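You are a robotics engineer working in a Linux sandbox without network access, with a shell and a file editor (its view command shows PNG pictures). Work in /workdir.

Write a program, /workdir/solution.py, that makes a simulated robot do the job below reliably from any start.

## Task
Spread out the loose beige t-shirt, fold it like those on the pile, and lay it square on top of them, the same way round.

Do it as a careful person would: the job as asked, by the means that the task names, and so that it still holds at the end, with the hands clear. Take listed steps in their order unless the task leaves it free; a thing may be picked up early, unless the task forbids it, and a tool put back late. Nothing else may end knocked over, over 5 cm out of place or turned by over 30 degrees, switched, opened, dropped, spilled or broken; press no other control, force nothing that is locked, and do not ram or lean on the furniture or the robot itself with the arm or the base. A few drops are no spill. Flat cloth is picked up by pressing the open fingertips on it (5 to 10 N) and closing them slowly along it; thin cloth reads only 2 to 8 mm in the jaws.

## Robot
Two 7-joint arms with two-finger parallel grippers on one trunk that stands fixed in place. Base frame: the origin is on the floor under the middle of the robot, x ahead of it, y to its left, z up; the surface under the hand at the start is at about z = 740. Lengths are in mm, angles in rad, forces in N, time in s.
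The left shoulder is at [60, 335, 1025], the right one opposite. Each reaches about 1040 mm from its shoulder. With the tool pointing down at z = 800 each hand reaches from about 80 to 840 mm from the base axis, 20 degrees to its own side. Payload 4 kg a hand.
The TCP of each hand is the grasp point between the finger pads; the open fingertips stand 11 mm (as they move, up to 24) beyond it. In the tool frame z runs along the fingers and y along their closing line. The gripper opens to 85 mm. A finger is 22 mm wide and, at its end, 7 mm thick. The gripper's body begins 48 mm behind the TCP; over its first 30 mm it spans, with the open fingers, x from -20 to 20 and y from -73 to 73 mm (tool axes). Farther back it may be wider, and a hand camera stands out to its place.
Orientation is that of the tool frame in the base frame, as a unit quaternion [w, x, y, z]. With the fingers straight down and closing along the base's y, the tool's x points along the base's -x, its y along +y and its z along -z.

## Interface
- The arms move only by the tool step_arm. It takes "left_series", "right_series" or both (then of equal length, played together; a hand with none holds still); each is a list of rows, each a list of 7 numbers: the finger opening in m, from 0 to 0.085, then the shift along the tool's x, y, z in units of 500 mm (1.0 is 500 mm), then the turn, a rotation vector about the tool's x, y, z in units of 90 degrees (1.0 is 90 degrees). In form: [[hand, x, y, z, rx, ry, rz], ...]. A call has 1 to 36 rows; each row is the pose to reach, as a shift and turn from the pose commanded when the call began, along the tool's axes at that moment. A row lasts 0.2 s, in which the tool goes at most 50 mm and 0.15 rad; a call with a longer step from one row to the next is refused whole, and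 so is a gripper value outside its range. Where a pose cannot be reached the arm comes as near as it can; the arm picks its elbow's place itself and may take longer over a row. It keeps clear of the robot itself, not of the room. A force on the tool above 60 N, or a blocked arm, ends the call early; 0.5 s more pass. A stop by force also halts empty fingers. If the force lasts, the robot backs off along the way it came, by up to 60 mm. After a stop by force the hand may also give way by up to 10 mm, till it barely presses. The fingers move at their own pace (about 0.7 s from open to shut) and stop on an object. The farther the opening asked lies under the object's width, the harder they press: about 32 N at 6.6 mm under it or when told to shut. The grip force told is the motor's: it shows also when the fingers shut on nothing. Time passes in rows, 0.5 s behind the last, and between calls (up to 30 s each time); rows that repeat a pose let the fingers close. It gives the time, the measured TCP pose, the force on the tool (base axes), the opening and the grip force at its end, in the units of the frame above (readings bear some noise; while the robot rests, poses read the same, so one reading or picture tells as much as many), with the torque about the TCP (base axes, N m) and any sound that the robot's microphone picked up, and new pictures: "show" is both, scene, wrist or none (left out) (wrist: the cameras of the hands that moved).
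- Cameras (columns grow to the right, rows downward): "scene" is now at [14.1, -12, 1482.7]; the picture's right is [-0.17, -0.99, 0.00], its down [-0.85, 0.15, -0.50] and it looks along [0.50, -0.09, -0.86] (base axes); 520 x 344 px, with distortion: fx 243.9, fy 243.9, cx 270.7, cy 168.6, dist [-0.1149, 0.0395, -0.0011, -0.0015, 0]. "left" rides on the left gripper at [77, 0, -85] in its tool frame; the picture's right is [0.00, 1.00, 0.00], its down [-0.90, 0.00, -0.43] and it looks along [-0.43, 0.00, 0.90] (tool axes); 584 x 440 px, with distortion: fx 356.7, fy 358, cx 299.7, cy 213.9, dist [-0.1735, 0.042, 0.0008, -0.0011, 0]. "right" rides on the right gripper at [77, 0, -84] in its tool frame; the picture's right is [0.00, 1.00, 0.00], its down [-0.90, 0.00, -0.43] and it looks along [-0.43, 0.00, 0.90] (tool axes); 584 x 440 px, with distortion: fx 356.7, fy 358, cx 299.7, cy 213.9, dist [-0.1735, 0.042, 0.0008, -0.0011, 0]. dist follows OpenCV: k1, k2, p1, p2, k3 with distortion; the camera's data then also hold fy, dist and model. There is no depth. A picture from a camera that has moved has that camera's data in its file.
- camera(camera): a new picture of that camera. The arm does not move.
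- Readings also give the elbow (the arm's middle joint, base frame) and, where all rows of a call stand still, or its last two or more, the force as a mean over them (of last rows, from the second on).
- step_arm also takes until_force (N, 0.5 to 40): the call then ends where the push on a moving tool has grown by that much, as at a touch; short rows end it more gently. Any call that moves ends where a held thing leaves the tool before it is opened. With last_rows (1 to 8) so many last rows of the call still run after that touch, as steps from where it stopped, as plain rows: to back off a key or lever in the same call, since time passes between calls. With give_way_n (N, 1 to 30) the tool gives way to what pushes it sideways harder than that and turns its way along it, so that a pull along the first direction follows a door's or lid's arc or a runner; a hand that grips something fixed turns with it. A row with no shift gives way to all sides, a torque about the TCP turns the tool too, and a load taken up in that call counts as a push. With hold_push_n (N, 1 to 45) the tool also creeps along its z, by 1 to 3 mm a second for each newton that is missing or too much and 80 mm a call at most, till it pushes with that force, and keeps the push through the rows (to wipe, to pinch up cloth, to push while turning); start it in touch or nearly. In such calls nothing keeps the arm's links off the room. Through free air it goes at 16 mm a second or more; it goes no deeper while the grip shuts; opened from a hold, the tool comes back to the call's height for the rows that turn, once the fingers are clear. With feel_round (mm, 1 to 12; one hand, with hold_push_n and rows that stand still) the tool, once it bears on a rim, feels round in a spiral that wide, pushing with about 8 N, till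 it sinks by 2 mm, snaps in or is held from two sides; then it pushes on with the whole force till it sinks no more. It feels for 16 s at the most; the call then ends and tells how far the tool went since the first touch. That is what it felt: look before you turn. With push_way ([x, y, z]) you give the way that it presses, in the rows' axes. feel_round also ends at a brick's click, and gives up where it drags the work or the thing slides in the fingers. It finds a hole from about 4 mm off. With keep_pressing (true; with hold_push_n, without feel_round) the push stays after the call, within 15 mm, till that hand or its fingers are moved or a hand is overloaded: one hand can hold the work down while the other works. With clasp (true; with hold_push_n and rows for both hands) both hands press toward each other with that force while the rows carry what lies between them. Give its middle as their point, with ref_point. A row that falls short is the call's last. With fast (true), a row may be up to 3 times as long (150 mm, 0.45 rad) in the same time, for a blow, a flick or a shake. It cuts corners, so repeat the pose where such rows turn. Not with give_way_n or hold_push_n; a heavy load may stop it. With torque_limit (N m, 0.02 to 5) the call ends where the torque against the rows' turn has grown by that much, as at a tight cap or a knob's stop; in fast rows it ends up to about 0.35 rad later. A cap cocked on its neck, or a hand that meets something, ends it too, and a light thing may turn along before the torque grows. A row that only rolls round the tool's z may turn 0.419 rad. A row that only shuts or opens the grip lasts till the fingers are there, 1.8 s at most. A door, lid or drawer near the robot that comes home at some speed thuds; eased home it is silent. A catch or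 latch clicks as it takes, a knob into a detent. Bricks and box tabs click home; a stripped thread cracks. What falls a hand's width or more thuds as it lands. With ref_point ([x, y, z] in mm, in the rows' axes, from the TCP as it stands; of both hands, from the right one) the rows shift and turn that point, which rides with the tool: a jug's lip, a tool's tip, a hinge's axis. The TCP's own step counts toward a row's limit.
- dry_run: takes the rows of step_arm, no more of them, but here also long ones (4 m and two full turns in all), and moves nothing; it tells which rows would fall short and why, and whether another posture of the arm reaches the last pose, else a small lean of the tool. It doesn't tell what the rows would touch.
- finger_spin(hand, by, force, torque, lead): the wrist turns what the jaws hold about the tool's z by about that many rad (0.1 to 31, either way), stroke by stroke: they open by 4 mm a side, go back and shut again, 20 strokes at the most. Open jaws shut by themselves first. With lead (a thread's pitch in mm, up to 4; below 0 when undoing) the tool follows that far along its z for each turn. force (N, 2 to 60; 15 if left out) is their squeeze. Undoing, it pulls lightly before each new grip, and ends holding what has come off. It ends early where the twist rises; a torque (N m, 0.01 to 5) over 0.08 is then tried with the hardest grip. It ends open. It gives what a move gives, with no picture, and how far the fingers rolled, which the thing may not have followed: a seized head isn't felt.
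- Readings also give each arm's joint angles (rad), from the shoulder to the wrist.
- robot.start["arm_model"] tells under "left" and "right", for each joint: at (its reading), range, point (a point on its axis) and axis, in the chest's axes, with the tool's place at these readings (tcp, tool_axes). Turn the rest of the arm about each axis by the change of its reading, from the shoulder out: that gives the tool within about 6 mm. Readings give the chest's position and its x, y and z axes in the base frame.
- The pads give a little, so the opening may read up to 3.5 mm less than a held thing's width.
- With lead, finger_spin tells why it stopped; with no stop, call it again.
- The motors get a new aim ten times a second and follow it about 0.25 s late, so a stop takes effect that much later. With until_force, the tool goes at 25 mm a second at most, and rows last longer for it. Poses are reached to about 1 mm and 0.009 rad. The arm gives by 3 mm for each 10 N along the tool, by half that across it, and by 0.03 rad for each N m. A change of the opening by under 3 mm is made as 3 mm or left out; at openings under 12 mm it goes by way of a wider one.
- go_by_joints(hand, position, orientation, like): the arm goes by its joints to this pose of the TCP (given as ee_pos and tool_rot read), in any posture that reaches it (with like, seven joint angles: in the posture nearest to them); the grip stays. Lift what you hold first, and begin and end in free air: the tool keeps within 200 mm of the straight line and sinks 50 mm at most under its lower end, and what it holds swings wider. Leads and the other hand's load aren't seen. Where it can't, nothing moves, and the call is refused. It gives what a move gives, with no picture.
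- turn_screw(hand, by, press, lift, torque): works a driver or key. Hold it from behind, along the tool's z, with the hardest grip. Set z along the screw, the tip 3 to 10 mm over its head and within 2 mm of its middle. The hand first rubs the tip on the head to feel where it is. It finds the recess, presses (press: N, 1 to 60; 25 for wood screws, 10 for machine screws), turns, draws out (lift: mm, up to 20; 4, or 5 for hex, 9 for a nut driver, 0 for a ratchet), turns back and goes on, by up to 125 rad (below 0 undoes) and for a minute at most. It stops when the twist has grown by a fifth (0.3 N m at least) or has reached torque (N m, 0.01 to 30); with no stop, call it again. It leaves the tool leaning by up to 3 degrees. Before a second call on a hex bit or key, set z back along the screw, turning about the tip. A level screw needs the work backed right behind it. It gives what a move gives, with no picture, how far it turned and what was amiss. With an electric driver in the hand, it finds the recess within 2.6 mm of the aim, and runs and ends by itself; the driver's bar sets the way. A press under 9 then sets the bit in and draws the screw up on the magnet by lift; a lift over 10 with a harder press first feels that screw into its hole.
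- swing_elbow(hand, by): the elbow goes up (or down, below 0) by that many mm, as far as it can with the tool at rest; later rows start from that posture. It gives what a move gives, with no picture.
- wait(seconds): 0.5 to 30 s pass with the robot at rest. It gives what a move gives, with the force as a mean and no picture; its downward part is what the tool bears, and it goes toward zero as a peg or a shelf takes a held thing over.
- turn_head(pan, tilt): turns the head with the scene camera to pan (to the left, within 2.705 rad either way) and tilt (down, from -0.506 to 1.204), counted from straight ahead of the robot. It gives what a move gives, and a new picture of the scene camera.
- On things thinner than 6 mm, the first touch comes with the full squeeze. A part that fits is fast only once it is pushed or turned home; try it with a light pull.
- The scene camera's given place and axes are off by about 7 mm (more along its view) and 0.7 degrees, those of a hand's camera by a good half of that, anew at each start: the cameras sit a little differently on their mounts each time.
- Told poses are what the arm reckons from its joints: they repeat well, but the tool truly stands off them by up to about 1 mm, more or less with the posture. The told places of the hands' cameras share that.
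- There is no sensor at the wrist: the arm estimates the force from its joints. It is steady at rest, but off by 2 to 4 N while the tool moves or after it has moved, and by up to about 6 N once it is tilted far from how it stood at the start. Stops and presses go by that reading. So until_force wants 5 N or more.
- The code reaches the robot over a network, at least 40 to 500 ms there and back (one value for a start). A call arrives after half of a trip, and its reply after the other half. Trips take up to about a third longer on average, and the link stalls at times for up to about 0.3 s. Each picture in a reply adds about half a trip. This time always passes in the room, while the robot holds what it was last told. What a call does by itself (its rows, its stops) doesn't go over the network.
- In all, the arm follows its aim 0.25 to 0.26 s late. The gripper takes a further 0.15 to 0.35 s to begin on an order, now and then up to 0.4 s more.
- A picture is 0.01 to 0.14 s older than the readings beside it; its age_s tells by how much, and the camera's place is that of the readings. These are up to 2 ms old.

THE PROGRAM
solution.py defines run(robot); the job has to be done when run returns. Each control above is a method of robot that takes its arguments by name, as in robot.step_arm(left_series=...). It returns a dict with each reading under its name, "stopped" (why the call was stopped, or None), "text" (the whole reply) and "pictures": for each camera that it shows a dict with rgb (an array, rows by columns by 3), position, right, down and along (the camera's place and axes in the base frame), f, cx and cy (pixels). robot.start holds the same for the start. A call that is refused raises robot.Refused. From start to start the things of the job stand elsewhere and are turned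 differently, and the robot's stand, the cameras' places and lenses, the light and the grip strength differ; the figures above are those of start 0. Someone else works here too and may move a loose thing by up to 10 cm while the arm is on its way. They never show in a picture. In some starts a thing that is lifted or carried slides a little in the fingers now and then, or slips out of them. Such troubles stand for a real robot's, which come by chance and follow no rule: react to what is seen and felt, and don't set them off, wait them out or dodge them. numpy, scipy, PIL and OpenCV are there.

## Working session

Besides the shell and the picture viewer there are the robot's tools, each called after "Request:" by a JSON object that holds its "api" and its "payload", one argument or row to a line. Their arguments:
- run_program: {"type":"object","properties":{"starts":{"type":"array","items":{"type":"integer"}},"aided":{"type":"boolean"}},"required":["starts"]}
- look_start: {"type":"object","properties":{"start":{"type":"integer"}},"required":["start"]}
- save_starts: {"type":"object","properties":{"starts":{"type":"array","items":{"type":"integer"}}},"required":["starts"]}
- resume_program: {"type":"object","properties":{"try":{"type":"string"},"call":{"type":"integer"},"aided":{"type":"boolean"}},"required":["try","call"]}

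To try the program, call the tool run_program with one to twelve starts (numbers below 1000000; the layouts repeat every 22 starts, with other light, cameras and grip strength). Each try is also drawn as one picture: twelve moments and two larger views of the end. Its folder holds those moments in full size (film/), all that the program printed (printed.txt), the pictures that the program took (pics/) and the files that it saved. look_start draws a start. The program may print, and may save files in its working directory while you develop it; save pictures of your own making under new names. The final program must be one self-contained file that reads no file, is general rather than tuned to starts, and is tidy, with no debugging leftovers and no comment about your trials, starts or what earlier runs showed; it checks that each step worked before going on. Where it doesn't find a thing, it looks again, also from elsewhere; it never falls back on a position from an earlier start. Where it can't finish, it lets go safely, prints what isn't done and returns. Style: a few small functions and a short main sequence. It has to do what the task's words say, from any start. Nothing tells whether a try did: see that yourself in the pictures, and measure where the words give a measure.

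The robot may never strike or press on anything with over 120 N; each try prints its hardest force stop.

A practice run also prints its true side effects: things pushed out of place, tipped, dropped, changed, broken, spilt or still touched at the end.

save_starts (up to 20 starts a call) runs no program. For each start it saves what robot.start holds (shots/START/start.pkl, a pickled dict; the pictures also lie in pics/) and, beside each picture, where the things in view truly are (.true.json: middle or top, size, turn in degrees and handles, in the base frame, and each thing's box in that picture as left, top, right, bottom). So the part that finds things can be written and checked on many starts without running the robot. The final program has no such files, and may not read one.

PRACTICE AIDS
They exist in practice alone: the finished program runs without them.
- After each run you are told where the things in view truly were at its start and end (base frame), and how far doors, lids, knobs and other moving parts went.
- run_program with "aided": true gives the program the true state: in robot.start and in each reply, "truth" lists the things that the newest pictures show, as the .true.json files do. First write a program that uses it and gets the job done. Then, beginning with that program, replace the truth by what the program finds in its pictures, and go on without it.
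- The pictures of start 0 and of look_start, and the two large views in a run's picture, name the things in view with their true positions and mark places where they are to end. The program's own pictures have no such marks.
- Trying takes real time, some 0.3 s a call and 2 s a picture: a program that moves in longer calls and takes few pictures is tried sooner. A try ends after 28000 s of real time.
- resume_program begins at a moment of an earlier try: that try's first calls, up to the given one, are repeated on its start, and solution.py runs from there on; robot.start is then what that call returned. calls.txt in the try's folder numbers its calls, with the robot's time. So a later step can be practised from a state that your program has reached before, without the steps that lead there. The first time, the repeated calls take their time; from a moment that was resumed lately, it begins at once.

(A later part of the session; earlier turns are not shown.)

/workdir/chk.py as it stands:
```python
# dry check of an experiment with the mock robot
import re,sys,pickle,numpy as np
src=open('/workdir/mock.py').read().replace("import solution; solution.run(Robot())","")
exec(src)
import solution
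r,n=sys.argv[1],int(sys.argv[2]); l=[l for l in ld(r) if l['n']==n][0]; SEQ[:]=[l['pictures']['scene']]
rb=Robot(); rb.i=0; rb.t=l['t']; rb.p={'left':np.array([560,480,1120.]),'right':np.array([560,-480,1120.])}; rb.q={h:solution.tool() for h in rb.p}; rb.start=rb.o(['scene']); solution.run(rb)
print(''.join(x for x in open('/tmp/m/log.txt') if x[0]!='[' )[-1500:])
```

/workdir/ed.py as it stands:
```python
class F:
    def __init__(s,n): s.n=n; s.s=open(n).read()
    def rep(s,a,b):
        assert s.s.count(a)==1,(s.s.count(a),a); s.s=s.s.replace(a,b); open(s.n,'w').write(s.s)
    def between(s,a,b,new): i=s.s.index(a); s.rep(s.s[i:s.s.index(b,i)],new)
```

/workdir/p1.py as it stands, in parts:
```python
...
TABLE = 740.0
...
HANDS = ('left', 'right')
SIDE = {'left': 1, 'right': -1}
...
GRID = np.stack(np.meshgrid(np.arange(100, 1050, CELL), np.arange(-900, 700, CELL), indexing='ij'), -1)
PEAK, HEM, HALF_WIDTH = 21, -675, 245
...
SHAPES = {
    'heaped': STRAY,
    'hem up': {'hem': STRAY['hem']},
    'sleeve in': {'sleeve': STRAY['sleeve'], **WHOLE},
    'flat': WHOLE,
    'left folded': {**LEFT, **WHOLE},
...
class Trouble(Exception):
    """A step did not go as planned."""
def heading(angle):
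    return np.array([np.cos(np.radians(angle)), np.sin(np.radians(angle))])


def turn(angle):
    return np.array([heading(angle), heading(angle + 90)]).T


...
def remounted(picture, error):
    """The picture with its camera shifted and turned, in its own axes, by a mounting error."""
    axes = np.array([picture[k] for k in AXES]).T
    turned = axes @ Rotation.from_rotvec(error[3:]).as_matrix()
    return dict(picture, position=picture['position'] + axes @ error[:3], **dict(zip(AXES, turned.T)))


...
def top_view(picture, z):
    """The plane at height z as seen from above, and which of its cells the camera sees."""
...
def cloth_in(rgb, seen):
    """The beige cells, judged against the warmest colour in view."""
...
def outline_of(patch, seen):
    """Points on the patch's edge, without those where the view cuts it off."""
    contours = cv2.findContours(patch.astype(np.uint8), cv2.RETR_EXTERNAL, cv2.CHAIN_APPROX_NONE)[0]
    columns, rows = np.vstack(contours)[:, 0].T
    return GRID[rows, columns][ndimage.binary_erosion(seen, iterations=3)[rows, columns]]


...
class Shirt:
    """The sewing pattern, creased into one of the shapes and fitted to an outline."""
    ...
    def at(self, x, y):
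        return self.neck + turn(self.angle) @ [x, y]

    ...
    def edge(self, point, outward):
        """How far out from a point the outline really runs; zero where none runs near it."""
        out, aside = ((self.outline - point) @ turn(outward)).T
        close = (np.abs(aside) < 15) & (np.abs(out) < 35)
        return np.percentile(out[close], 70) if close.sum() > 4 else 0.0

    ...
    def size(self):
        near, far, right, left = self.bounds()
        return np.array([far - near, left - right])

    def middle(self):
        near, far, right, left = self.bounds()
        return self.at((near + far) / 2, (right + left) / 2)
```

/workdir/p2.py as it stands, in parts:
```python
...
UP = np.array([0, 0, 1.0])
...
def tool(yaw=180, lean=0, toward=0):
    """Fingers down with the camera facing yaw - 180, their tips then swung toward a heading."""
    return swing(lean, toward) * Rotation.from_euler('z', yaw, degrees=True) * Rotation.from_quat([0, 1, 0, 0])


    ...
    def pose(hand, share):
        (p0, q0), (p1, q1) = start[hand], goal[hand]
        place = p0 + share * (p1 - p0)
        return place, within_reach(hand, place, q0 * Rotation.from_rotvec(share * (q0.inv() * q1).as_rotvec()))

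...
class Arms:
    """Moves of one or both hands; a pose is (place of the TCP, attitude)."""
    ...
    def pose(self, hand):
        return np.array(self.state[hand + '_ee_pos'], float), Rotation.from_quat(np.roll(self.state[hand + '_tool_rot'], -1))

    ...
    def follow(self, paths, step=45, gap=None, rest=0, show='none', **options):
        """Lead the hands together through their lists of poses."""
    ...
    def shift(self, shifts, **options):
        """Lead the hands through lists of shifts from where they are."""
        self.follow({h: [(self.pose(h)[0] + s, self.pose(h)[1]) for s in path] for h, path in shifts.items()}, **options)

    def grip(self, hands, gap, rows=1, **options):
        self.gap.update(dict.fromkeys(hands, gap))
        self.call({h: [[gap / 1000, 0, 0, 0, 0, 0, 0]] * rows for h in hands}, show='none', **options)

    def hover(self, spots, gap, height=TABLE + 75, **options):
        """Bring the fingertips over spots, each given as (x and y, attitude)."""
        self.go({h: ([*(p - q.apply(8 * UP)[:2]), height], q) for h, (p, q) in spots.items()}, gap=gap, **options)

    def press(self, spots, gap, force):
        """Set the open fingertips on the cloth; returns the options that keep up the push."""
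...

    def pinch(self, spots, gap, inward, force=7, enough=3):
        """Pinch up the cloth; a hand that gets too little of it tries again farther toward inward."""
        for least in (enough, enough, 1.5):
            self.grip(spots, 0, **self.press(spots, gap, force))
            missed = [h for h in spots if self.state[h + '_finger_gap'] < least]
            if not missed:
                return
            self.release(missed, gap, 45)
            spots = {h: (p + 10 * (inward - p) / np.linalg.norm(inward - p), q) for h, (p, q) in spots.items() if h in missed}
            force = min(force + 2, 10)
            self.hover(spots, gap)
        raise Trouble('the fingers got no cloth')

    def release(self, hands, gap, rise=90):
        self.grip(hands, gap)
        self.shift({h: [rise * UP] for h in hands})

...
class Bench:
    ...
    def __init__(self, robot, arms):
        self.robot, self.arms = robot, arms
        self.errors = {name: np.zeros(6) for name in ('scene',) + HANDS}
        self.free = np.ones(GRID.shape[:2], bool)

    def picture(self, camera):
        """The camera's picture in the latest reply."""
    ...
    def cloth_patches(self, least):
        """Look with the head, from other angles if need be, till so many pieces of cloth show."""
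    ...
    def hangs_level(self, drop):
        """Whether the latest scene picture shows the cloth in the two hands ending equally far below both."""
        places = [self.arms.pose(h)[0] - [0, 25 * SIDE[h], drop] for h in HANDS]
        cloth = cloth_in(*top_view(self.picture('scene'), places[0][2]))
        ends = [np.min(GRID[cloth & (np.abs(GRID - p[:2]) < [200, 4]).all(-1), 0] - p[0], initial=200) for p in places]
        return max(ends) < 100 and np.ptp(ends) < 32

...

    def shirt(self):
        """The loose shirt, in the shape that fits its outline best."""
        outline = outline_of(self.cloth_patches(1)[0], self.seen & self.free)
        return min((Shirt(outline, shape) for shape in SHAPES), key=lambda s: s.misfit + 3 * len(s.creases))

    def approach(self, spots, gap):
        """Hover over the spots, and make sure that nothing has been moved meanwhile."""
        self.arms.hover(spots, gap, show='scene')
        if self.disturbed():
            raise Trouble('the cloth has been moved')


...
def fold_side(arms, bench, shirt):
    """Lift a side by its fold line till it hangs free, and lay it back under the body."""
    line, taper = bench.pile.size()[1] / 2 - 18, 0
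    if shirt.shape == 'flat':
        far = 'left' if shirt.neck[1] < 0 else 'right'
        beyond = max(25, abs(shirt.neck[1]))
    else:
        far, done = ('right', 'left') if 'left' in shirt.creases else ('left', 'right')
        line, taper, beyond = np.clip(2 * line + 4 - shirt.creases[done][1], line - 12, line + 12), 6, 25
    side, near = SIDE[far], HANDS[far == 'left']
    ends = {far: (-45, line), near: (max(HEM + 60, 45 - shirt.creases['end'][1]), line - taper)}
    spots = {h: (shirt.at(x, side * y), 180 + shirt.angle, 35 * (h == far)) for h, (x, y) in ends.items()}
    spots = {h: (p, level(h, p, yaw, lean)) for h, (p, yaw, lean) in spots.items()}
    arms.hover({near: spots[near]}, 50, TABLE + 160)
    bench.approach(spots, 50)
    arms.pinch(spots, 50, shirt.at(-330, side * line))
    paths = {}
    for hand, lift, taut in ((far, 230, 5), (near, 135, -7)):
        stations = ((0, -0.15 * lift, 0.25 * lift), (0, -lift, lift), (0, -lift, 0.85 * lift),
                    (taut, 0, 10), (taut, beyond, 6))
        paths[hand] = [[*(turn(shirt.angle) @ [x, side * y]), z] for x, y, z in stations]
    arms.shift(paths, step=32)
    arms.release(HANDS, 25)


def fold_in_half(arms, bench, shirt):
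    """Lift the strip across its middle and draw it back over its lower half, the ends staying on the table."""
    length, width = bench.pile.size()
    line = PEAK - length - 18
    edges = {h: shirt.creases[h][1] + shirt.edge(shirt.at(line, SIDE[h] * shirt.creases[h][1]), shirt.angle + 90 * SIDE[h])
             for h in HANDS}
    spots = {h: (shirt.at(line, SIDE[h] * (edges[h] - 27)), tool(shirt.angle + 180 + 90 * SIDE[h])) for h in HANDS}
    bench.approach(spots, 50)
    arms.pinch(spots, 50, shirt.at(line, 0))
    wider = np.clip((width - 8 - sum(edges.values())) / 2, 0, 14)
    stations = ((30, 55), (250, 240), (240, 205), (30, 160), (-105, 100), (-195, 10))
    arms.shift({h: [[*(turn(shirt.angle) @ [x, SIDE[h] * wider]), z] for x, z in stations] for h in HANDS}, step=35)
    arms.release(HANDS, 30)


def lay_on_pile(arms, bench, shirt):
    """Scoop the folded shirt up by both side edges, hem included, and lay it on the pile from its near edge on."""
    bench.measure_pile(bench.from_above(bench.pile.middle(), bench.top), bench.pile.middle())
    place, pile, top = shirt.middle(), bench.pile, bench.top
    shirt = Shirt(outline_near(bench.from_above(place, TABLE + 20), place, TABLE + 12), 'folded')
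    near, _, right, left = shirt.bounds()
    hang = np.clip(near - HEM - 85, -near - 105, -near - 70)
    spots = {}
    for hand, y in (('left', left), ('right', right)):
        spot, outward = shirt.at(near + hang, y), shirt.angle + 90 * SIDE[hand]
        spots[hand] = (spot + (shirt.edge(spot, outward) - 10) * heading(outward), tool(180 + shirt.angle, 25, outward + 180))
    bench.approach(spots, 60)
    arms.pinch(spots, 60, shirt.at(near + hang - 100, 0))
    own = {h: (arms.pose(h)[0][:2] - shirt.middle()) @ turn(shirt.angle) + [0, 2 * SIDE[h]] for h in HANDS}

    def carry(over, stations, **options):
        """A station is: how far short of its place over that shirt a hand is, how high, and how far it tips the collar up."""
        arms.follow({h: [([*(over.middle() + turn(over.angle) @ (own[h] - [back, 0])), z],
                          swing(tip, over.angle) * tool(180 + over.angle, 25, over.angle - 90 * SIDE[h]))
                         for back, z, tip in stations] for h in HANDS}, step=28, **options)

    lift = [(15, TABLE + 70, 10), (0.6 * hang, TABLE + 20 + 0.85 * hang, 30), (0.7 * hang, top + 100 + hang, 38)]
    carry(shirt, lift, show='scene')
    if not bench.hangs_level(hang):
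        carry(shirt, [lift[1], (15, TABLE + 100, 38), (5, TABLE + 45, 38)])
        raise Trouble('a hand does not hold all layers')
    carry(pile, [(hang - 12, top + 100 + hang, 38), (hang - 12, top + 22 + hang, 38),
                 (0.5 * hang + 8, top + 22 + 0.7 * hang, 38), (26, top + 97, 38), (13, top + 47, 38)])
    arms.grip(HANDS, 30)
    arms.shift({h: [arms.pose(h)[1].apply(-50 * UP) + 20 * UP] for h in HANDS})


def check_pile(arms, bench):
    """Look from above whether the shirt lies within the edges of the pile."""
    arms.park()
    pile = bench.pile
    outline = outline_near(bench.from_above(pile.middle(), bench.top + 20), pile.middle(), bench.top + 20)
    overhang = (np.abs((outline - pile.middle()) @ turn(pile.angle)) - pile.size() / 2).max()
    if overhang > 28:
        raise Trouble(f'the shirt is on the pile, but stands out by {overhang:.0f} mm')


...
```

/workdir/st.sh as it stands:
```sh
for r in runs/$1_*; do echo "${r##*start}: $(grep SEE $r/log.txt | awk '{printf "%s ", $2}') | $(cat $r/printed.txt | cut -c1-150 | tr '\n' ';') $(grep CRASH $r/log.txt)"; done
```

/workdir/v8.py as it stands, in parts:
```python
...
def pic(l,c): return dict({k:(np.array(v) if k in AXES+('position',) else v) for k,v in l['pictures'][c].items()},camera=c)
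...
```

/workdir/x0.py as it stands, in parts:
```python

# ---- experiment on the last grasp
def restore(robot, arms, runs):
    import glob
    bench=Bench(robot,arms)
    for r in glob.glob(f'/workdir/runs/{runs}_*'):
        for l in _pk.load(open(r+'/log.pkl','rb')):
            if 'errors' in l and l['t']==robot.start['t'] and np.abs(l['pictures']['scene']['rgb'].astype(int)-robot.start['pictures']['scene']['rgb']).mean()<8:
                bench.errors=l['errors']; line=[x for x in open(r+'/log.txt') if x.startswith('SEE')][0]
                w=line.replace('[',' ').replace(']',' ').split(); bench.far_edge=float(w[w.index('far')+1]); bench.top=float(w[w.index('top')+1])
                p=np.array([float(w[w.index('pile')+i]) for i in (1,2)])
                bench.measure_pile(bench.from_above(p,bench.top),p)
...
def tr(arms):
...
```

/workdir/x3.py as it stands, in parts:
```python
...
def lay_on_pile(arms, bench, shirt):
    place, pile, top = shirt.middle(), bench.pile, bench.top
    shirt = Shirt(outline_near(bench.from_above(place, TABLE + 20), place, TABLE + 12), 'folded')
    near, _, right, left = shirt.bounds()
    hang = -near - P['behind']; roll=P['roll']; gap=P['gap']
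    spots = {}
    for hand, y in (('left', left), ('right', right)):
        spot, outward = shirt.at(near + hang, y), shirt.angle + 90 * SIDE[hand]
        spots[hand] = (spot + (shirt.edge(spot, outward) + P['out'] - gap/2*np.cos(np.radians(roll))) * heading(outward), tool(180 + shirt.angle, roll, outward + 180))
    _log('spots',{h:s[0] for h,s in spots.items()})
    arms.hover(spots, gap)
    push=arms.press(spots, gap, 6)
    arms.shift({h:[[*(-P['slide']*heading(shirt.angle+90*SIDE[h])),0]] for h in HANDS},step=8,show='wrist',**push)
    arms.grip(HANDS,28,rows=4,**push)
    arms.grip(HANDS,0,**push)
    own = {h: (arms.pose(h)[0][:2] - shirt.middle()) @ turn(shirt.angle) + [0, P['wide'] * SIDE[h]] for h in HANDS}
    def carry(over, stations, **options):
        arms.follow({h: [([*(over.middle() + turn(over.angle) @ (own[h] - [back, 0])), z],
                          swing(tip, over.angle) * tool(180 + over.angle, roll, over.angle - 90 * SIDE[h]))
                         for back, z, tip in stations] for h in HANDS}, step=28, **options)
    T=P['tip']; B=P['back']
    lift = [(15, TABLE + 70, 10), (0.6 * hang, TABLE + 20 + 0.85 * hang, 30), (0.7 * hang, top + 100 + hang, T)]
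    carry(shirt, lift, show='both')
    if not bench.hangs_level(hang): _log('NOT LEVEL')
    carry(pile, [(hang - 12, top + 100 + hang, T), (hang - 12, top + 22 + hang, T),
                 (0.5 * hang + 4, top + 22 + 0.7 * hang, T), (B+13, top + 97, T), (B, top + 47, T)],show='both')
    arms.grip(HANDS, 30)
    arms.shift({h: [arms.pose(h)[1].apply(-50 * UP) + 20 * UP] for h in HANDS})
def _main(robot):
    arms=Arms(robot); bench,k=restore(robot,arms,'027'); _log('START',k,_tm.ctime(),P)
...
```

View /workdir/pics/s.png

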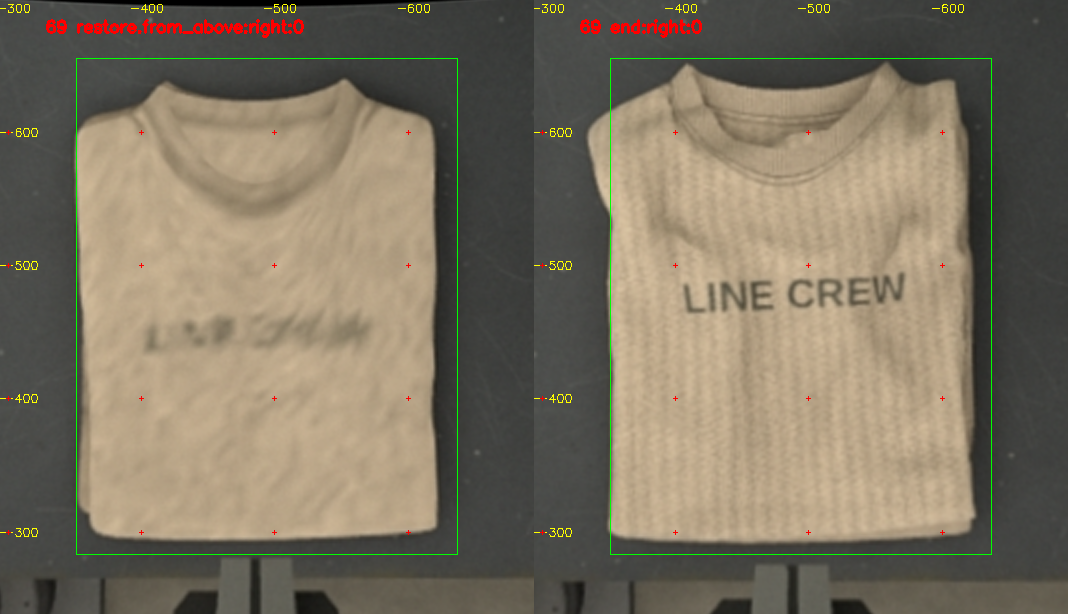

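```bash
cd /workdir && python - <<'E'
from ed import F
f=F('x3.py')
f.rep("    arms.shift({h: [arms.pose(h)[1].apply(-50 * UP) + 20 * UP] for h in HANDS})\n","    arms.shift({h: [[*(35*heading(pile.angle+90*SIDE[h])),5],[*(60*heading(pile.angle+90*SIDE[h])),60]] for h in HANDS},step=15)\n")
f.rep("show='wrist',**push","**push"); f.rep("(B, top + 47, T)],show='both')","(B, top + 49, T-15)])"); f.rep("carry(shirt, lift, show='both')","carry(shirt, lift, show='scene')")
f.rep("wide=8","wide=10")
E
cat p1.py p2.py dbg.py x0.py x3.py > solution.py; python chk.py 027_start69 105 2>&1 | tail -3
```

```text
spots {'left': array([602.4, 133.5]), 'right': array([ 595.9, -129.6])}
None
```

Request:
{"api": "resume_program", "payload": {
  "try": "027_start69",
  "call": 105
}}

```text
start 69: the program ran to its end; ended at 356 s after 20 calls; force stops 0; side effects: none; picture: runs/029_start69/film.png
truly, at the start (base frame, mm): beige t-shirt middle [502.0, 20.0, 745.0], its own corners (two of the hem, then the upper outer ends) [[522.0, 354.0, 748.0], [747.0, -88.0, 742.0], [465.0, -143.0, 752.0], [567.0, 342.0, 741.0]], the middle of its top edge [691.0, -23.0, 742.0], 54% lying open; folded beige t-shirt middle [469.0, -494.0, 769.0], turned -89.0 degrees; folded beige t-shirt middle [486.0, -489.0, 749.0], turned -91.0 degrees
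truly, at the end (base frame, mm): beige t-shirt middle [469.0, -491.0, 792.0], its own corners (two of the hem, then the upper outer ends) [[594.0, -418.0, 787.0], [595.0, -544.0, 783.0], [560.0, -417.0, 793.0], [545.0, -544.0, 791.0]], the middle of its top edge [639.0, -494.0, 781.0], 28% lying open; blue laundry tote middle [745.0, 550.0, 782.0], turned 0.0 degrees
```

```bash
cd /workdir && python tg.py 28 "end:right:0" p-230,230,-200,200 0.75 1; cp pics/s.png pics/a.png; python tg.py 29 "end:right:0" p-230,230,-200,200 0.75 1; python -c "
import cv2,numpy as np
a,b=cv2.imread('pics/a.png'),cv2.imread('pics/s.png'); e=[cv2.resize(cv2.imread(f'runs/{r}_start69/film.png')[600:,640:],(980,a.shape[0]))[:,200:780] for r in ('028','029')]
cv2.imwrite('pics/s.png',np.hstack([a,b]+e))"; grep -v "^SEE" runs/029_start69/log.txt | sed 's/J\[[^]]*\]//g' | sed -n 11,17p
```

```text
[9] lay_on_pile.shift t=312.7 real=8 l:[604, 111, 772] F[1, -1, 0] g50.6  r:[596, -106, 772] F[-1, -2, 0] g49.9  
[10] lay_on_pile.grip t=315.6 real=19 l:[604, 110, 770] F[-1, 1, 6] g28.2  r:[596, -105, 770] F[-1, -4, 5] g28.5  
[11] lay_on_pile.grip t=318.1 real=25 l:[604, 105, 770] F[0, -3, 7] g10.9  r:[596, -100, 771] F[0, 2, 6] g11.2  
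[12] lay_on_pile.carry t=322.2 real=42 l:[426, 117, 1114] F[1, -6, -3] g10.2  r:[417, -101, 1114] F[0, 6, -2] g9.9  
[13] lay_on_pile.carry t=333.8 real=143 l:[540, -379, 818] F[1, -8, 0] g10.2  r:[543, -600, 816] F[-1, 8, 2] g10.2  
[14] lay_on_pile.grip t=336.7 real=37 l:[538, -383, 820] F[1, -1, -1] g30.1  r:[544, -596, 817] F[-1, -1, -1] g30.1  
[15] lay_on_pile.shift t=339.2 real=24 l:[543, -314, 875] F[1, 0, -1] g30.1  r:[541, -666, 878] F[-1, 1, -2] g30.1  
```

View /workdir/pics/s.png

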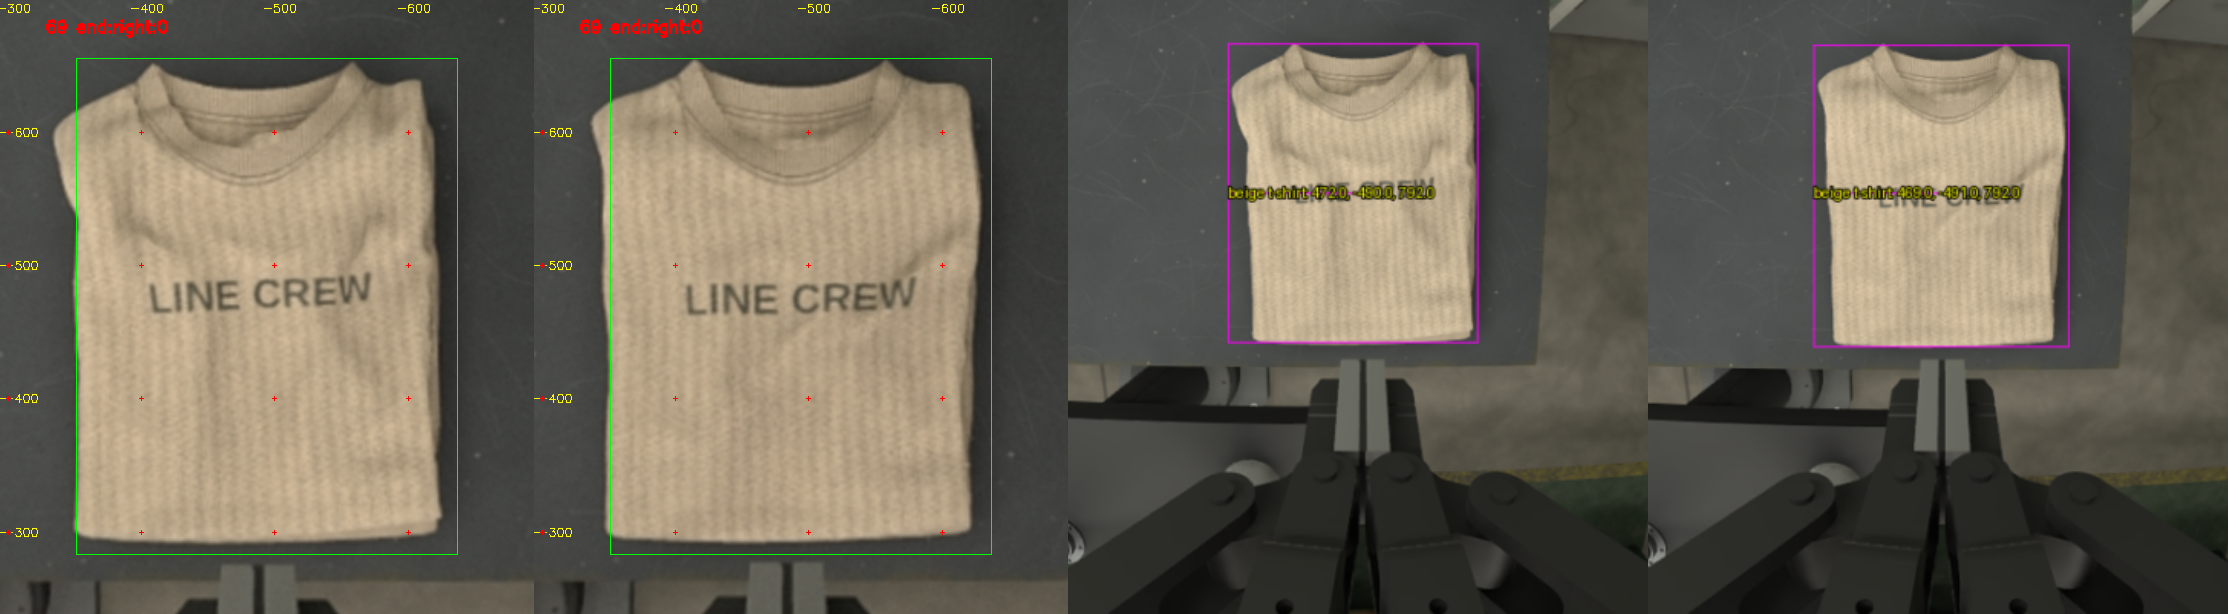

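```bash
cd /workdir && cp p2.py p2_027.py && python - <<'E'
from ed import F
f=F('p2.py')
f.between("    def pinch(self","    def release(self",'''    def pinch(self, spots, gap, inward, force=7, enough=3, sweep=0):
        """Pinch up the cloth; a hand that gets too little of it tries again farther toward inward.

        With a sweep, the open fingers first slide that far inward, to scoop up an edge.
        """
        ways = {h: (inward - p) / np.linalg.norm(inward - p) for h, (p, _) in spots.items()}
        for least in (enough, enough, 1.5):
            push = self.press(spots, gap, force)
            if sweep:
                self.shift({h: [[*(sweep * ways[h]), 0]] for h in spots}, step=8, **push)
            if sweep or gap > 55:
                self.grip(spots, 28, rows=4, **push)
            self.grip(spots, 0, **push)
            missed = [h for h in spots if self.state[h + '_finger_gap'] < least]
            if not missed:
                return
            self.release(missed, gap, 45)
            spots = {h: (p + 10 * ways[h], q) for h, (p, q) in spots.items() if h in missed}
            force = min(force + 2, 10)
            self.hover(spots, gap)
        raise Trouble('the fingers got no cloth')

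''')
f.rep("places = [self.arms.pose(h)[0] - [0, 25 * SIDE[h], drop] for h in HANDS]","places = [self.arms.pose(h)[0] - [0, 15 * SIDE[h], drop] for h in HANDS]")
f.rep("np.ptp(ends) < 32","np.ptp(ends) < 45")
f.rep("        self.free = np.ones(GRID.shape[:2], bool)\n","        self.free = np.ones(GRID.shape[:2], bool)\n        self.shapes = list(SHAPES)\n")
f.between("    def shirt(self):","    def approach(self",'''    def shirt(self):
        """The loose shirt, in the shape that fits its outline best of those it may have by now."""
        outline = outline_of(self.cloth_patches(1)[0], self.seen & self.free)
        shirt = min((Shirt(outline, shape) for shape in self.shapes), key=lambda s: s.misfit + 3 * len(s.creases))
        self.shapes = self.shapes[max(0, self.shapes.index(shirt.shape) - 2):]
        return shirt

''')
f.between("    line, taper = bench.pile","    spots = {h: (shirt.at(x, side * y)",'''    width = bench.pile.size()[1]
    if shirt.shape == 'flat':
        far = 'left' if shirt.neck[1] < 0 else 'right'
        line, taper, beyond = width / 2 - 24, 0, max(25, abs(shirt.neck[1]))
    else:
        far, done = ('right', 'left') if 'left' in shirt.creases else ('left', 'right')
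        line, taper, beyond = np.clip(width - 30 - shirt.creases[done][1], width / 2 - 30, width / 2 + 10), 3, 25
    side, near = SIDE[far], HANDS[far == 'left']
    ends = {far: (-45, line), near: (max(HEM + 60, 45 - shirt.creases['end'][1]), line - taper)}
''')
f.rep('''    arms.hover({near: spots[near]}, 50, TABLE + 160)
    bench.approach(spots, 50)
    arms.pinch(spots, 50, shirt.at(-330, side * line))
''','''    arms.hover({near: spots[near]}, 66, TABLE + 160)
    bench.approach(spots, 66)
    arms.pinch(spots, 66, shirt.at(-330, side * line))
''')
f.rep("(-105, 100), (-195, 10))","(-105, 100), (-195, 14), (-230, 10))")
f.between("    hang = np.clip(near - HEM - 85","    def carry(over",'''    hang = np.clip(near - HEM - 75, -near - 105, -near - 70)
    spots = {}
    for hand, y in (('left', left), ('right', right)):
        spot, outward = shirt.at(near + hang, y), shirt.angle + 90 * SIDE[hand]
        spots[hand] = (spot + (shirt.edge(spot, outward) - 10) * heading(outward), tool(180 + shirt.angle, 25, outward + 180))
    bench.approach(spots, 50)
    arms.pinch(spots, 50, shirt.at(near + hang, 0), force=6, enough=6, sweep=22)
    own = {h: (arms.pose(h)[0][:2] - shirt.middle()) @ turn(shirt.angle) + [0, 8 * SIDE[h]] for h in HANDS}

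''')
f.between("                 (0.5 * hang + 8, top","def check_pile",'''                 (0.5 * hang + 4, top + 22 + 0.7 * hang, 38), (18, top + 97, 38), (5, top + 47, 23)])
    arms.grip(HANDS, 30)
    arms.shift({h: [[*(out * heading(pile.angle + 90 * SIDE[h])), up] for out, up in ((35, 5), (60, 60))] for h in HANDS}, step=15)


''')
E
cat >> dbg.py <<'E'
_oshift=Arms.shift
def _shift(a,shifts,**o):
    if _sys._getframe(1).f_code.co_name=='fold_side':
        P={h:[(a.pose(h)[0]+s,a.pose(h)[1]) for s in path] for h,path in shifts.items()}
        a.follow({h:p[:2] for h,p in P.items()},show='scene',**o); _PICS[-1]['tag']='sidetop'; a.follow({h:p[2:] for h,p in P.items()},**o)
    else: _oshift(a,shifts,**o)
Arms.shift=_shift
E
cat p1.py p2.py dbg.py > solution.py; python mock.py 2>&1 | tail -5; grep -E "SEE|CRASH|Error" /tmp/m/log.txt | cut -c1-100 | head -20
cat > v16.py <<'E'
import sys,re
from v8 import *
for r in sorted(sum([glob.glob(f'runs/{int(a):03d}_*') for a in sys.argv[1:]],[])):
    L=pickle.load(open(r+'/log.pkl','rb')); E=[l for l in L if 'errors' in l][0]['errors']
    for l in [l for l in L if l['tag']=='lay_on_pile.carry' and 'scene' in l['pictures']][:1]:
        line=[x for x in open(r+'/log.txt') if x.startswith(f"[{l['n']}]")][0]; H=np.array([eval(x) for x in re.findall(r'[lr]:(\[[^]]*\])',line)],float)
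        p=remounted(pic(l,'scene'),E['scene']); cloth=cloth_in(*top_view(p,H[0,2]-250)); o=[]
        for inset in (15,25,45):
            e=[]
            for (x,y,z),s in zip(H,(1,-1)):
                c=cloth&(np.abs(GRID-[x,y-s*inset])<[200,4]).all(-1); e.append(int(GRID[c][:,0].min()-x) if c.any() else 999)
            o+=[e]
        print(r[-12:],o)
E
python v16.py 27 28 29
```

```text
SEE heaped 4.1 [613.7  20.9] 0.8 {'hem': 333, 'sleeve': 172} far 900.0 top 768.0 pile [ 424.2 -498.3
SEE heaped 4.8 [821.5   5.7] -1.3 {'hem': 331, 'sleeve': 185} far 900.0 top 768.0 pile [ 424.2 -498.
SEE hem up 8.0 [826.5  -0.9] 2.9 {'hem': 326} far 900.0 top 768.0 pile [ 424.2 -498.3] [357.9 297.6]
SEE flat 7.2 [813.1 -19.3] 0.6 {'end': 631} far 900.0 top 768.0 pile [ 424.2 -498.3] [357.9 297.6] -
SEE flat 6.5 [839.8 -12.5] 1.1 {'end': 660} far 900.0 top 768.0 pile [ 424.2 -498.3] [357.9 297.6] -
SEE left folded 4.4 [840.5  -7.4] 0.6 {'left': 130, 'end': 660} far 900.0 top 768.0 pile [ 424.2 -49
SEE strip 5.6 [840.3  -7.5] 0.8 {'left': 128, 'right': 143, 'end': 665} far 900.0 top 768.0 pile [ 4
SEE folded 4.3 [640.   -6.1] 0.5 {'left': 134, 'right': 159, 'end': 344} far 900.0 top 768.0 pile [ 
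/027_start56 [[21, -110], [9, -108], [-13, -104]]
/027_start58 [[-21, -39], [-23, -51], [-23, -51]]
/027_start60 [[-61, -33], [-59, -37], [-55, -29]]
/027_start61 [[-56, -64], [-56, -64], [-56, -64]]
/027_start63 [[-52, -43], [-52, -43], [-48, -43]]
/027_start64 [[-66, -53], [-66, -51], [-64, -51]]
/027_start66 [[-64, -46], [-64, -48], [-60, -48]]
/027_start69 [[-90, 13], [-86, -3], [-82, -33]]
/027_start79 [[-52, -52], [-52, -50], [-52, -50]]
/027_start81 [[-63, -67], [-61, -67], [-59, -65]]
/027_start84 [[-45, -52], [-45, -50], [-47, -52]]
/027_start87 [[-38, -76], [-38, -76], [-38, -72]]
/028_start69 [[-57, -65], [-57, -65], [-59, -63]]
/029_start69 [[-50, -61], [-50, -59], [-52, -59]]
```

```bash
cd /workdir && sed -i 's/np.ptp(ends) < 45/np.ptp(ends) < 60/' p2.py && cat p1.py p2.py dbg.py > solution.py && python -c "import ast;ast.parse(open('solution.py').read())"
```

```text
(no output)
```

Request:
{"api": "run_program", "payload": {
  "starts": [56,87,25,27,32,111,112,114,116,117,118,121]
}}

```text
start 56: the program ran to its end; ended at 344 s after 130 calls; force stops 0; side effects: none; picture: runs/030_start56/film.png
truly, at the start (base frame, mm): beige t-shirt middle [475.0, 16.0, 745.0], its own corners (two of the hem, then the upper outer ends) [[498.0, 350.0, 748.0], [719.0, -95.0, 742.0], [436.0, -146.0, 752.0], [543.0, 337.0, 741.0]], the middle of its top edge [663.0, -29.0, 742.0], 54% lying open; folded beige t-shirt middle [419.0, -494.0, 769.0], turned -89.0 degrees; folded beige t-shirt middle [436.0, -489.0, 749.0], turned -91.0 degrees; blue laundry tote middle [695.0, 550.0, 782.0], turned 0.0 degrees
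truly, at the end (base frame, mm): beige t-shirt middle [413.0, -498.0, 790.0], its own corners (two of the hem, then the upper outer ends) [[534.0, -408.0, 785.0], [539.0, -552.0, 787.0], [500.0, -442.0, 790.0], [482.0, -549.0, 789.0]], the middle of its top edge [590.0, -502.0, 781.0], 30% lying open; folded beige t-shirt middle [419.0, -494.0, 769.0], turned -89.0 degrees; blue laundry tote middle [695.0, 550.0, 782.0], turned 0.0 degrees; folded beige t-shirt middle [436.0, -489.0, 749.0], turned -91.0 degrees

start 87: the program ran to its end; ended at 370 s after 137 calls; force stops 0; side effects: none; picture: runs/030_start87/film.png
truly, at the start (base frame, mm): beige t-shirt middle [448.0, 28.0, 745.0], its own corners (two of the hem, then the upper outer ends) [[490.0, 359.0, 748.0], [685.0, -97.0, 742.0], [400.0, -133.0, 752.0], [534.0, 344.0, 741.0]], the middle of its top edge [633.0, -29.0, 742.0], 54% lying open; folded beige t-shirt middle [419.0, -494.0, 769.0], turned -89.0 degrees; folded beige t-shirt middle [436.0, -489.0, 749.0], turned -91.0 degrees
truly, at the end (base frame, mm): beige t-shirt middle [411.0, -486.0, 791.0], its own corners (two of the hem, then the upper outer ends) [[527.0, -422.0, 786.0], [531.0, -583.0, 787.0], [495.0, -423.0, 801.0], [478.0, -539.0, 789.0]], the middle of its top edge [585.0, -468.0, 783.0], 31% lying open; folded beige t-shirt middle [419.0, -494.0, 769.0], turned -89.0 degrees; blue laundry tote middle [695.0, 550.0, 782.0], turned 0.0 degrees; folded beige t-shirt middle [436.0, -489.0, 749.0], turned -91.0 degrees

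start 25: the program ran to its end; ended at 331 s after 130 calls; force stops 0; side effects: none; picture: runs/030_start25/film.png
truly, at the start (base frame, mm): beige t-shirt middle [502.0, 20.0, 745.0], its own corners (two of the hem, then the upper outer ends) [[522.0, 354.0, 748.0], [747.0, -88.0, 742.0], [465.0, -143.0, 752.0], [567.0, 342.0, 741.0]], the middle of its top edge [691.0, -23.0, 742.0], 54% lying open; folded beige t-shirt middle [469.0, -494.0, 769.0], turned -89.0 degrees; folded beige t-shirt middle [486.0, -489.0, 749.0], turned -91.0 degrees
truly, at the end (base frame, mm): beige t-shirt middle [465.0, -499.0, 791.0], its own corners (two of the hem, then the upper outer ends) [[584.0, -393.0, 785.0], [588.0, -569.0, 791.0], [546.0, -436.0, 790.0], [534.0, -539.0, 793.0]], the middle of its top edge [640.0, -503.0, 781.0], 30% lying open; folded beige t-shirt middle [469.0, -494.0, 769.0], turned -89.0 degrees; folded beige t-shirt middle [486.0, -489.0, 749.0], turned -91.0 degrees; blue laundry tote middle [745.0, 550.0, 782.0], turned 0.0 degrees

start 27: the program ran to its end; ended at 385 s after 130 calls; force stops 0; side effects: none; picture: runs/030_start27/film.png
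truly, at the start (base frame, mm): beige t-shirt middle [422.0, 51.0, 745.0], its own corners (two of the hem, then the upper outer ends) [[431.0, 385.0, 748.0], [670.0, -50.0, 742.0], [390.0, -113.0, 752.0], [476.0, 374.0, 741.0]], the middle of its top edge [612.0, 13.0, 742.0], 54% lying open; folded beige t-shirt middle [419.0, -494.0, 769.0], turned -89.0 degrees; folded beige t-shirt middle [436.0, -489.0, 749.0], turned -91.0 degrees
truly, at the end (base frame, mm): beige t-shirt middle [412.0, -497.0, 791.0], its own corners (two of the hem, then the upper outer ends) [[540.0, -423.0, 787.0], [543.0, -561.0, 788.0], [483.0, -441.0, 792.0], [488.0, -549.0, 790.0]], the middle of its top edge [585.0, -498.0, 781.0], 29% lying open; folded beige t-shirt middle [419.0, -494.0, 769.0], turned -89.0 degrees; blue laundry tote middle [695.0, 550.0, 782.0], turned 0.0 degrees; folded beige t-shirt middle [436.0, -489.0, 749.0], turned -91.0 degrees

start 32: the program ran to its end; ended at 350 s after 137 calls; force stops 0; side effects: none; picture: runs/030_start32/film.png
truly, at the start (base frame, mm): beige t-shirt middle [464.0, 48.0, 745.0], its own corners (two of the hem, then the upper outer ends) [[535.0, 375.0, 748.0], [689.0, -97.0, 742.0], [402.0, -107.0, 752.0], [578.0, 356.0, 741.0]], the middle of its top edge [644.0, -24.0, 742.0], 54% lying open; folded beige t-shirt middle [419.0, -494.0, 769.0], turned -89.0 degrees; folded beige t-shirt middle [436.0, -489.0, 749.0], turned -91.0 degrees
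truly, at the end (base frame, mm): beige t-shirt middle [417.0, -495.0, 791.0], its own corners (two of the hem, then the upper outer ends) [[547.0, -390.0, 785.0], [536.0, -566.0, 793.0], [491.0, -444.0, 798.0], [481.0, -529.0, 795.0]], the middle of its top edge [582.0, -505.0, 781.0], 29% lying open; folded beige t-shirt middle [419.0, -494.0, 769.0], turned -89.0 degrees; blue laundry tote middle [695.0, 550.0, 782.0], turned 0.0 degrees; folded beige t-shirt middle [436.0, -489.0, 749.0], turned -91.0 degrees

start 111: the program ran to its end; ended at 386 s after 137 calls; force stops 0; side effects: none; picture: runs/030_start111/film.png
truly, at the start (base frame, mm): beige t-shirt middle [452.0, 79.0, 745.0], its own corners (two of the hem, then the upper outer ends) [[456.0, 414.0, 748.0], [702.0, -18.0, 742.0], [423.0, -85.0, 752.0], [502.0, 403.0, 741.0]], the middle of its top edge [643.0, 45.0, 742.0], 54% lying open; blue laundry tote middle [695.0, 600.0, 782.0], turned 0.0 degrees; folded beige t-shirt middle [419.0, -444.0, 769.0], turned -89.0 degrees; folded beige t-shirt middle [436.0, -439.0, 749.0], turned -91.0 degrees
truly, at the end (base frame, mm): beige t-shirt middle [409.0, -441.0, 791.0], its own corners (two of the hem, then the upper outer ends) [[527.0, -365.0, 789.0], [533.0, -504.0, 793.0], [502.0, -416.0, 788.0], [484.0, -494.0, 796.0]], the middle of its top edge [574.0, -432.0, 781.0], 29% lying open; folded beige t-shirt middle [419.0, -444.0, 769.0], turned -89.0 degrees; folded beige t-shirt middle [436.0, -439.0, 749.0], turned -91.0 degrees; blue laundry tote middle [695.0, 600.0, 782.0], turned 0.0 degrees

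start 112: the program ran to its end; ended at 334 s after 130 calls; force stops 0; side effects: none; picture: runs/030_start112/film.png
truly, at the start (base frame, mm): beige t-shirt middle [466.0, 31.0, 745.0], its own corners (two of the hem, then the upper outer ends) [[445.0, 365.0, 748.0], [722.0, -47.0, 742.0], [449.0, -135.0, 752.0], [491.0, 358.0, 741.0]], the middle of its top edge [658.0, 11.0, 742.0], 54% lying open; folded beige t-shirt middle [419.0, -494.0, 769.0], turned -89.0 degrees; folded beige t-shirt middle [436.0, -489.0, 749.0], turned -91.0 degrees
truly, at the end (base frame, mm): beige t-shirt middle [412.0, -487.0, 792.0], its own corners (two of the hem, then the upper outer ends) [[532.0, -391.0, 795.0], [535.0, -540.0, 791.0], [491.0, -432.0, 791.0], [491.0, -533.0, 789.0]], the middle of its top edge [583.0, -476.0, 781.0], 29% lying open; folded beige t-shirt middle [419.0, -494.0, 769.0], turned -89.0 degrees; blue laundry tote middle [695.0, 550.0, 782.0], turned 0.0 degrees; folded beige t-shirt middle [436.0, -489.0, 749.0], turned -91.0 degrees
Not done: the shirt is on the pile, but stands out by 28 mm

start 114: the program ran to its end; ended at 341 s after 130 calls; force stops 0; side effects: none; picture: runs/030_start114/film.png
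truly, at the start (base frame, mm): beige t-shirt middle [511.0, 1.0, 745.0], its own corners (two of the hem, then the upper outer ends) [[524.0, 335.0, 748.0], [759.0, -102.0, 742.0], [478.0, -163.0, 752.0], [570.0, 324.0, 741.0]], the middle of its top edge [701.0, -38.0, 742.0], 54% lying open; folded beige t-shirt middle [419.0, -494.0, 769.0], turned -89.0 degrees; folded beige t-shirt middle [436.0, -489.0, 749.0], turned -91.0 degrees
truly, at the end (base frame, mm): beige t-shirt middle [410.0, -498.0, 791.0], its own corners (two of the hem, then the upper outer ends) [[529.0, -471.0, 789.0], [513.0, -598.0, 793.0], [491.0, -481.0, 791.0], [537.0, -542.0, 791.0]], the middle of its top edge [572.0, -475.0, 781.0], 30% lying open; folded beige t-shirt middle [419.0, -494.0, 769.0], turned -89.0 degrees; blue laundry tote middle [695.0, 550.0, 782.0], turned 0.0 degrees; folded beige t-shirt middle [436.0, -489.0, 749.0], turned -91.0 degrees

start 116: the program ran to its end; ended at 373 s after 130 calls; force stops 0; side effects: none; picture: runs/030_start116/film.png
truly, at the start (base frame, mm): beige t-shirt middle [465.0, 42.0, 745.0], its own corners (two of the hem, then the upper outer ends) [[479.0, 376.0, 748.0], [712.0, -62.0, 742.0], [432.0, -122.0, 752.0], [524.0, 365.0, 741.0]], the middle of its top edge [655.0, 2.0, 742.0], 54% lying open; folded beige t-shirt middle [419.0, -494.0, 769.0], turned -89.0 degrees; folded beige t-shirt middle [436.0, -489.0, 749.0], turned -91.0 degrees; blue laundry tote middle [695.0, 550.0, 782.0], turned 0.0 degrees
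truly, at the end (base frame, mm): beige t-shirt middle [413.0, -490.0, 791.0], its own corners (two of the hem, then the upper outer ends) [[537.0, -416.0, 788.0], [527.0, -547.0, 791.0], [508.0, -446.0, 791.0], [488.0, -536.0, 788.0]], the middle of its top edge [589.0, -493.0, 781.0], 30% lying open; folded beige t-shirt middle [419.0, -494.0, 769.0], turned -89.0 degrees; blue laundry tote middle [695.0, 550.0, 782.0], turned 0.0 degrees; folded beige t-shirt middle [436.0, -489.0, 749.0], turned -91.0 degrees

start 117: the program ran to its end; ended at 331 s after 130 calls; force stops 0; side effects: none; picture: runs/030_start117/film.png
truly, at the start (base frame, mm): beige t-shirt middle [485.0, 54.0, 745.0], its own corners (two of the hem, then the upper outer ends) [[532.0, 385.0, 748.0], [721.0, -74.0, 742.0], [436.0, -106.0, 752.0], [576.0, 369.0, 741.0]], the middle of its top edge [670.0, -5.0, 742.0], 54% lying open; folded beige t-shirt middle [419.0, -494.0, 769.0], turned -89.0 degrees
truly, at the end (base frame, mm): beige t-shirt middle [408.0, -500.0, 791.0], its own corners (two of the hem, then the upper outer ends) [[522.0, -429.0, 794.0], [523.0, -580.0, 789.0], [480.0, -469.0, 800.0], [482.0, -547.0, 785.0]], the middle of its top edge [580.0, -500.0, 781.0], 30% lying open; folded beige t-shirt middle [419.0, -494.0, 769.0], turned -89.0 degrees; blue laundry tote middle [695.0, 550.0, 782.0], turned 0.0 degrees; folded beige t-shirt middle [436.0, -489.0, 749.0], turned -91.0 degrees

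start 118: the program ran to its end; ended at 334 s after 130 calls; force stops 0; side effects: none; picture: runs/030_start118/film.png
truly, at the start (base frame, mm): beige t-shirt middle [439.0, 9.0, 745.0], its own corners (two of the hem, then the upper outer ends) [[472.0, 342.0, 748.0], [680.0, -109.0, 742.0], [396.0, -152.0, 752.0], [517.0, 327.0, 741.0]], the middle of its top edge [626.0, -42.0, 742.0], 54% lying open; folded beige t-shirt middle [419.0, -494.0, 769.0], turned -89.0 degrees
truly, at the end (base frame, mm): beige t-shirt middle [410.0, -502.0, 791.0], its own corners (two of the hem, then the upper outer ends) [[542.0, -400.0, 785.0], [538.0, -572.0, 789.0], [499.0, -440.0, 792.0], [474.0, -562.0, 789.0]], the middle of its top edge [583.0, -494.0, 781.0], 29% lying open; folded beige t-shirt middle [419.0, -494.0, 769.0], turned -89.0 degrees; blue laundry tote middle [695.0, 550.0, 782.0], turned 0.0 degrees; folded beige t-shirt middle [436.0, -489.0, 749.0], turned -91.0 degrees

start 121: the program ran to its end; ended at 359 s after 131 calls; force stops 0; side effects: none; picture: runs/030_start121/film.png
truly, at the start (base frame, mm): beige t-shirt middle [466.0, -101.0, 745.0], its own corners (two of the hem, then the upper outer ends) [[487.0, 233.0, 748.0], [711.0, -210.0, 742.0], [429.0, -264.0, 752.0], [532.0, 220.0, 741.0]], the middle of its top edge [655.0, -145.0, 742.0], 54% lying open; folded beige t-shirt middle [469.0, -594.0, 769.0], turned -89.0 degrees; folded beige t-shirt middle [486.0, -589.0, 749.0], turned -91.0 degrees
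truly, at the end (base frame, mm): beige t-shirt middle [466.0, -594.0, 791.0], its own corners (two of the hem, then the upper outer ends) [[606.0, -519.0, 783.0], [590.0, -672.0, 788.0], [540.0, -537.0, 793.0], [548.0, -652.0, 788.0]], the middle of its top edge [638.0, -602.0, 781.0], 29% lying open; folded beige t-shirt middle [469.0, -594.0, 769.0], turned -89.0 degrees; folded beige t-shirt middle [486.0, -589.0, 749.0], turned -91.0 degrees; blue laundry tote middle [745.0, 450.0, 782.0], turned 0.0 degrees
```

```bash
cd /workdir; sh st.sh 030; python tg.py 30 "check_pile.from_above:right:0" p-230,230,-200,200 1.2 6; cp pics/s.png pics/s1.png; python tg.py 30 "lay_on_pile.from_above:right:1" 20,520,-210,210 1.3 6;  cp pics/s.png pics/s2.png; python tg.py 30 "strip" -30,740,-200,200 2.3 12; for r in runs/030_*; do echo "${r##*/} $(grep 'SEE strip' $r/log.txt | cut -c10-76) $(grep -E 'fold_side.(shift|_shift)' $r/log.txt | awk 'NR%2==0' | grep -o ' g[0-9.]*' | tr -d '\n') |$(grep -E 'lay_on_pile.carry' $r/log.txt | grep -o ' g[0-9.]*' | tr -d '\n')"; done
```

```text
111: heaped heaped hem flat flat right strip folded  |  
112: heaped heaped hem flat flat left strip folded  | Not done: the shirt is on the pile, but stands out by 28 mm; 
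114: heaped heaped hem flat flat left strip folded  |  
116: heaped heaped hem flat flat left strip folded  |  
117: heaped heaped hem flat flat left strip folded  |  
118: heaped heaped hem flat flat left strip folded  |  
121: heaped heaped hem flat flat left strip folded  |  
25: heaped heaped hem flat flat left strip folded  |  
27: heaped heaped hem flat flat left strip folded  |  
32: heaped heaped hem flat flat left strip folded  |  
56: heaped heaped hem flat flat left strip folded  |  
87: heaped heaped hem flat flat left strip folded  |  
030_start111  4.1 [859.   33.5] 0.8 {'left': 130, 'right': 140, 'end': 672} far   g4.2 g4.9 g4.6 g5.3 | g8.7 g9.5 g8.7 g9.5
030_start112  2.7 [864.1 -12.7] 0.4 {'left': 138, 'right': 132, 'end': 667} far   g4.0 g3.6 g4.3 g3.6 | g9.5 g7.6 g10.1 g7.9
030_start114  7.7 [869.9  -9.8] -2.4 {'left': 110, 'right': 155, 'end': 663} far  g4.8 g3.2 g6.5 g3.5 | g5.5 g8.5 g5.5 g8.5
030_start116  4.5 [862.7  -6.9] -1.7 {'left': 131, 'right': 137, 'end': 674} far  g4.3 g3.7 g4.0 g3.7 | g8.1 g7.8 g8.1 g7.8
030_start117  4.4 [856.5 -25.9] -0.4 {'left': 152, 'right': 123, 'end': 674} far  g4.5 g4.8 g4.0 g4.0 | g6.1 g6.7 g6.1 g6.7
030_start118  4.9 [869.8   3.4] 2.1 {'left': 131, 'right': 135, 'end': 672} far   g4.2 g3.0 g4.2 g4.9 | g7.6 g8.4 g7.6 g8.4
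030_start121  4.1 [918.4 -19.4] 0.5 {'left': 143, 'right': 130, 'end': 672} far   g3.7 g4.3 g4.3 g4.0 | g8.4 g7.8 g8.4 g7.8 g8.4 g7.8
030_start25  4.4 [907.3  -9.7] 3.0 {'left': 138, 'right': 128, 'end': 671} far   g4.8 g3.5 g4.0 g4.5 | g7.5 g8.0 g7.5 g8.0
030_start27  3.6 [858.4 -15.3] 1.7 {'left': 130, 'right': 138, 'end': 673} far   g3.3 g4.1 g4.4 g3.7 | g8.5 g8.1 g8.5 g8.1
030_start32  3.7 [861.  -13.3] -1.1 {'left': 136, 'right': 129, 'end': 671} far  g4.1 g4.1 g4.8 g4.4 | g8.5 g8.2 g8.5 g8.2
030_start56  3.7 [869.6  -8.3] -1.7 {'left': 131, 'right': 139, 'end': 673} far  g4.5 g4.5 g5.9 g3.9 | g9.2 g8.4 g9.2 g8.7
030_start87  4.8 [852.3  -4. ] 1.9 {'left': 134, 'right': 136, 'end': 672} far   g3.9 g3.6 g4.4 g4.4 | g7.5 g8.1 g7.5 g8.1
```

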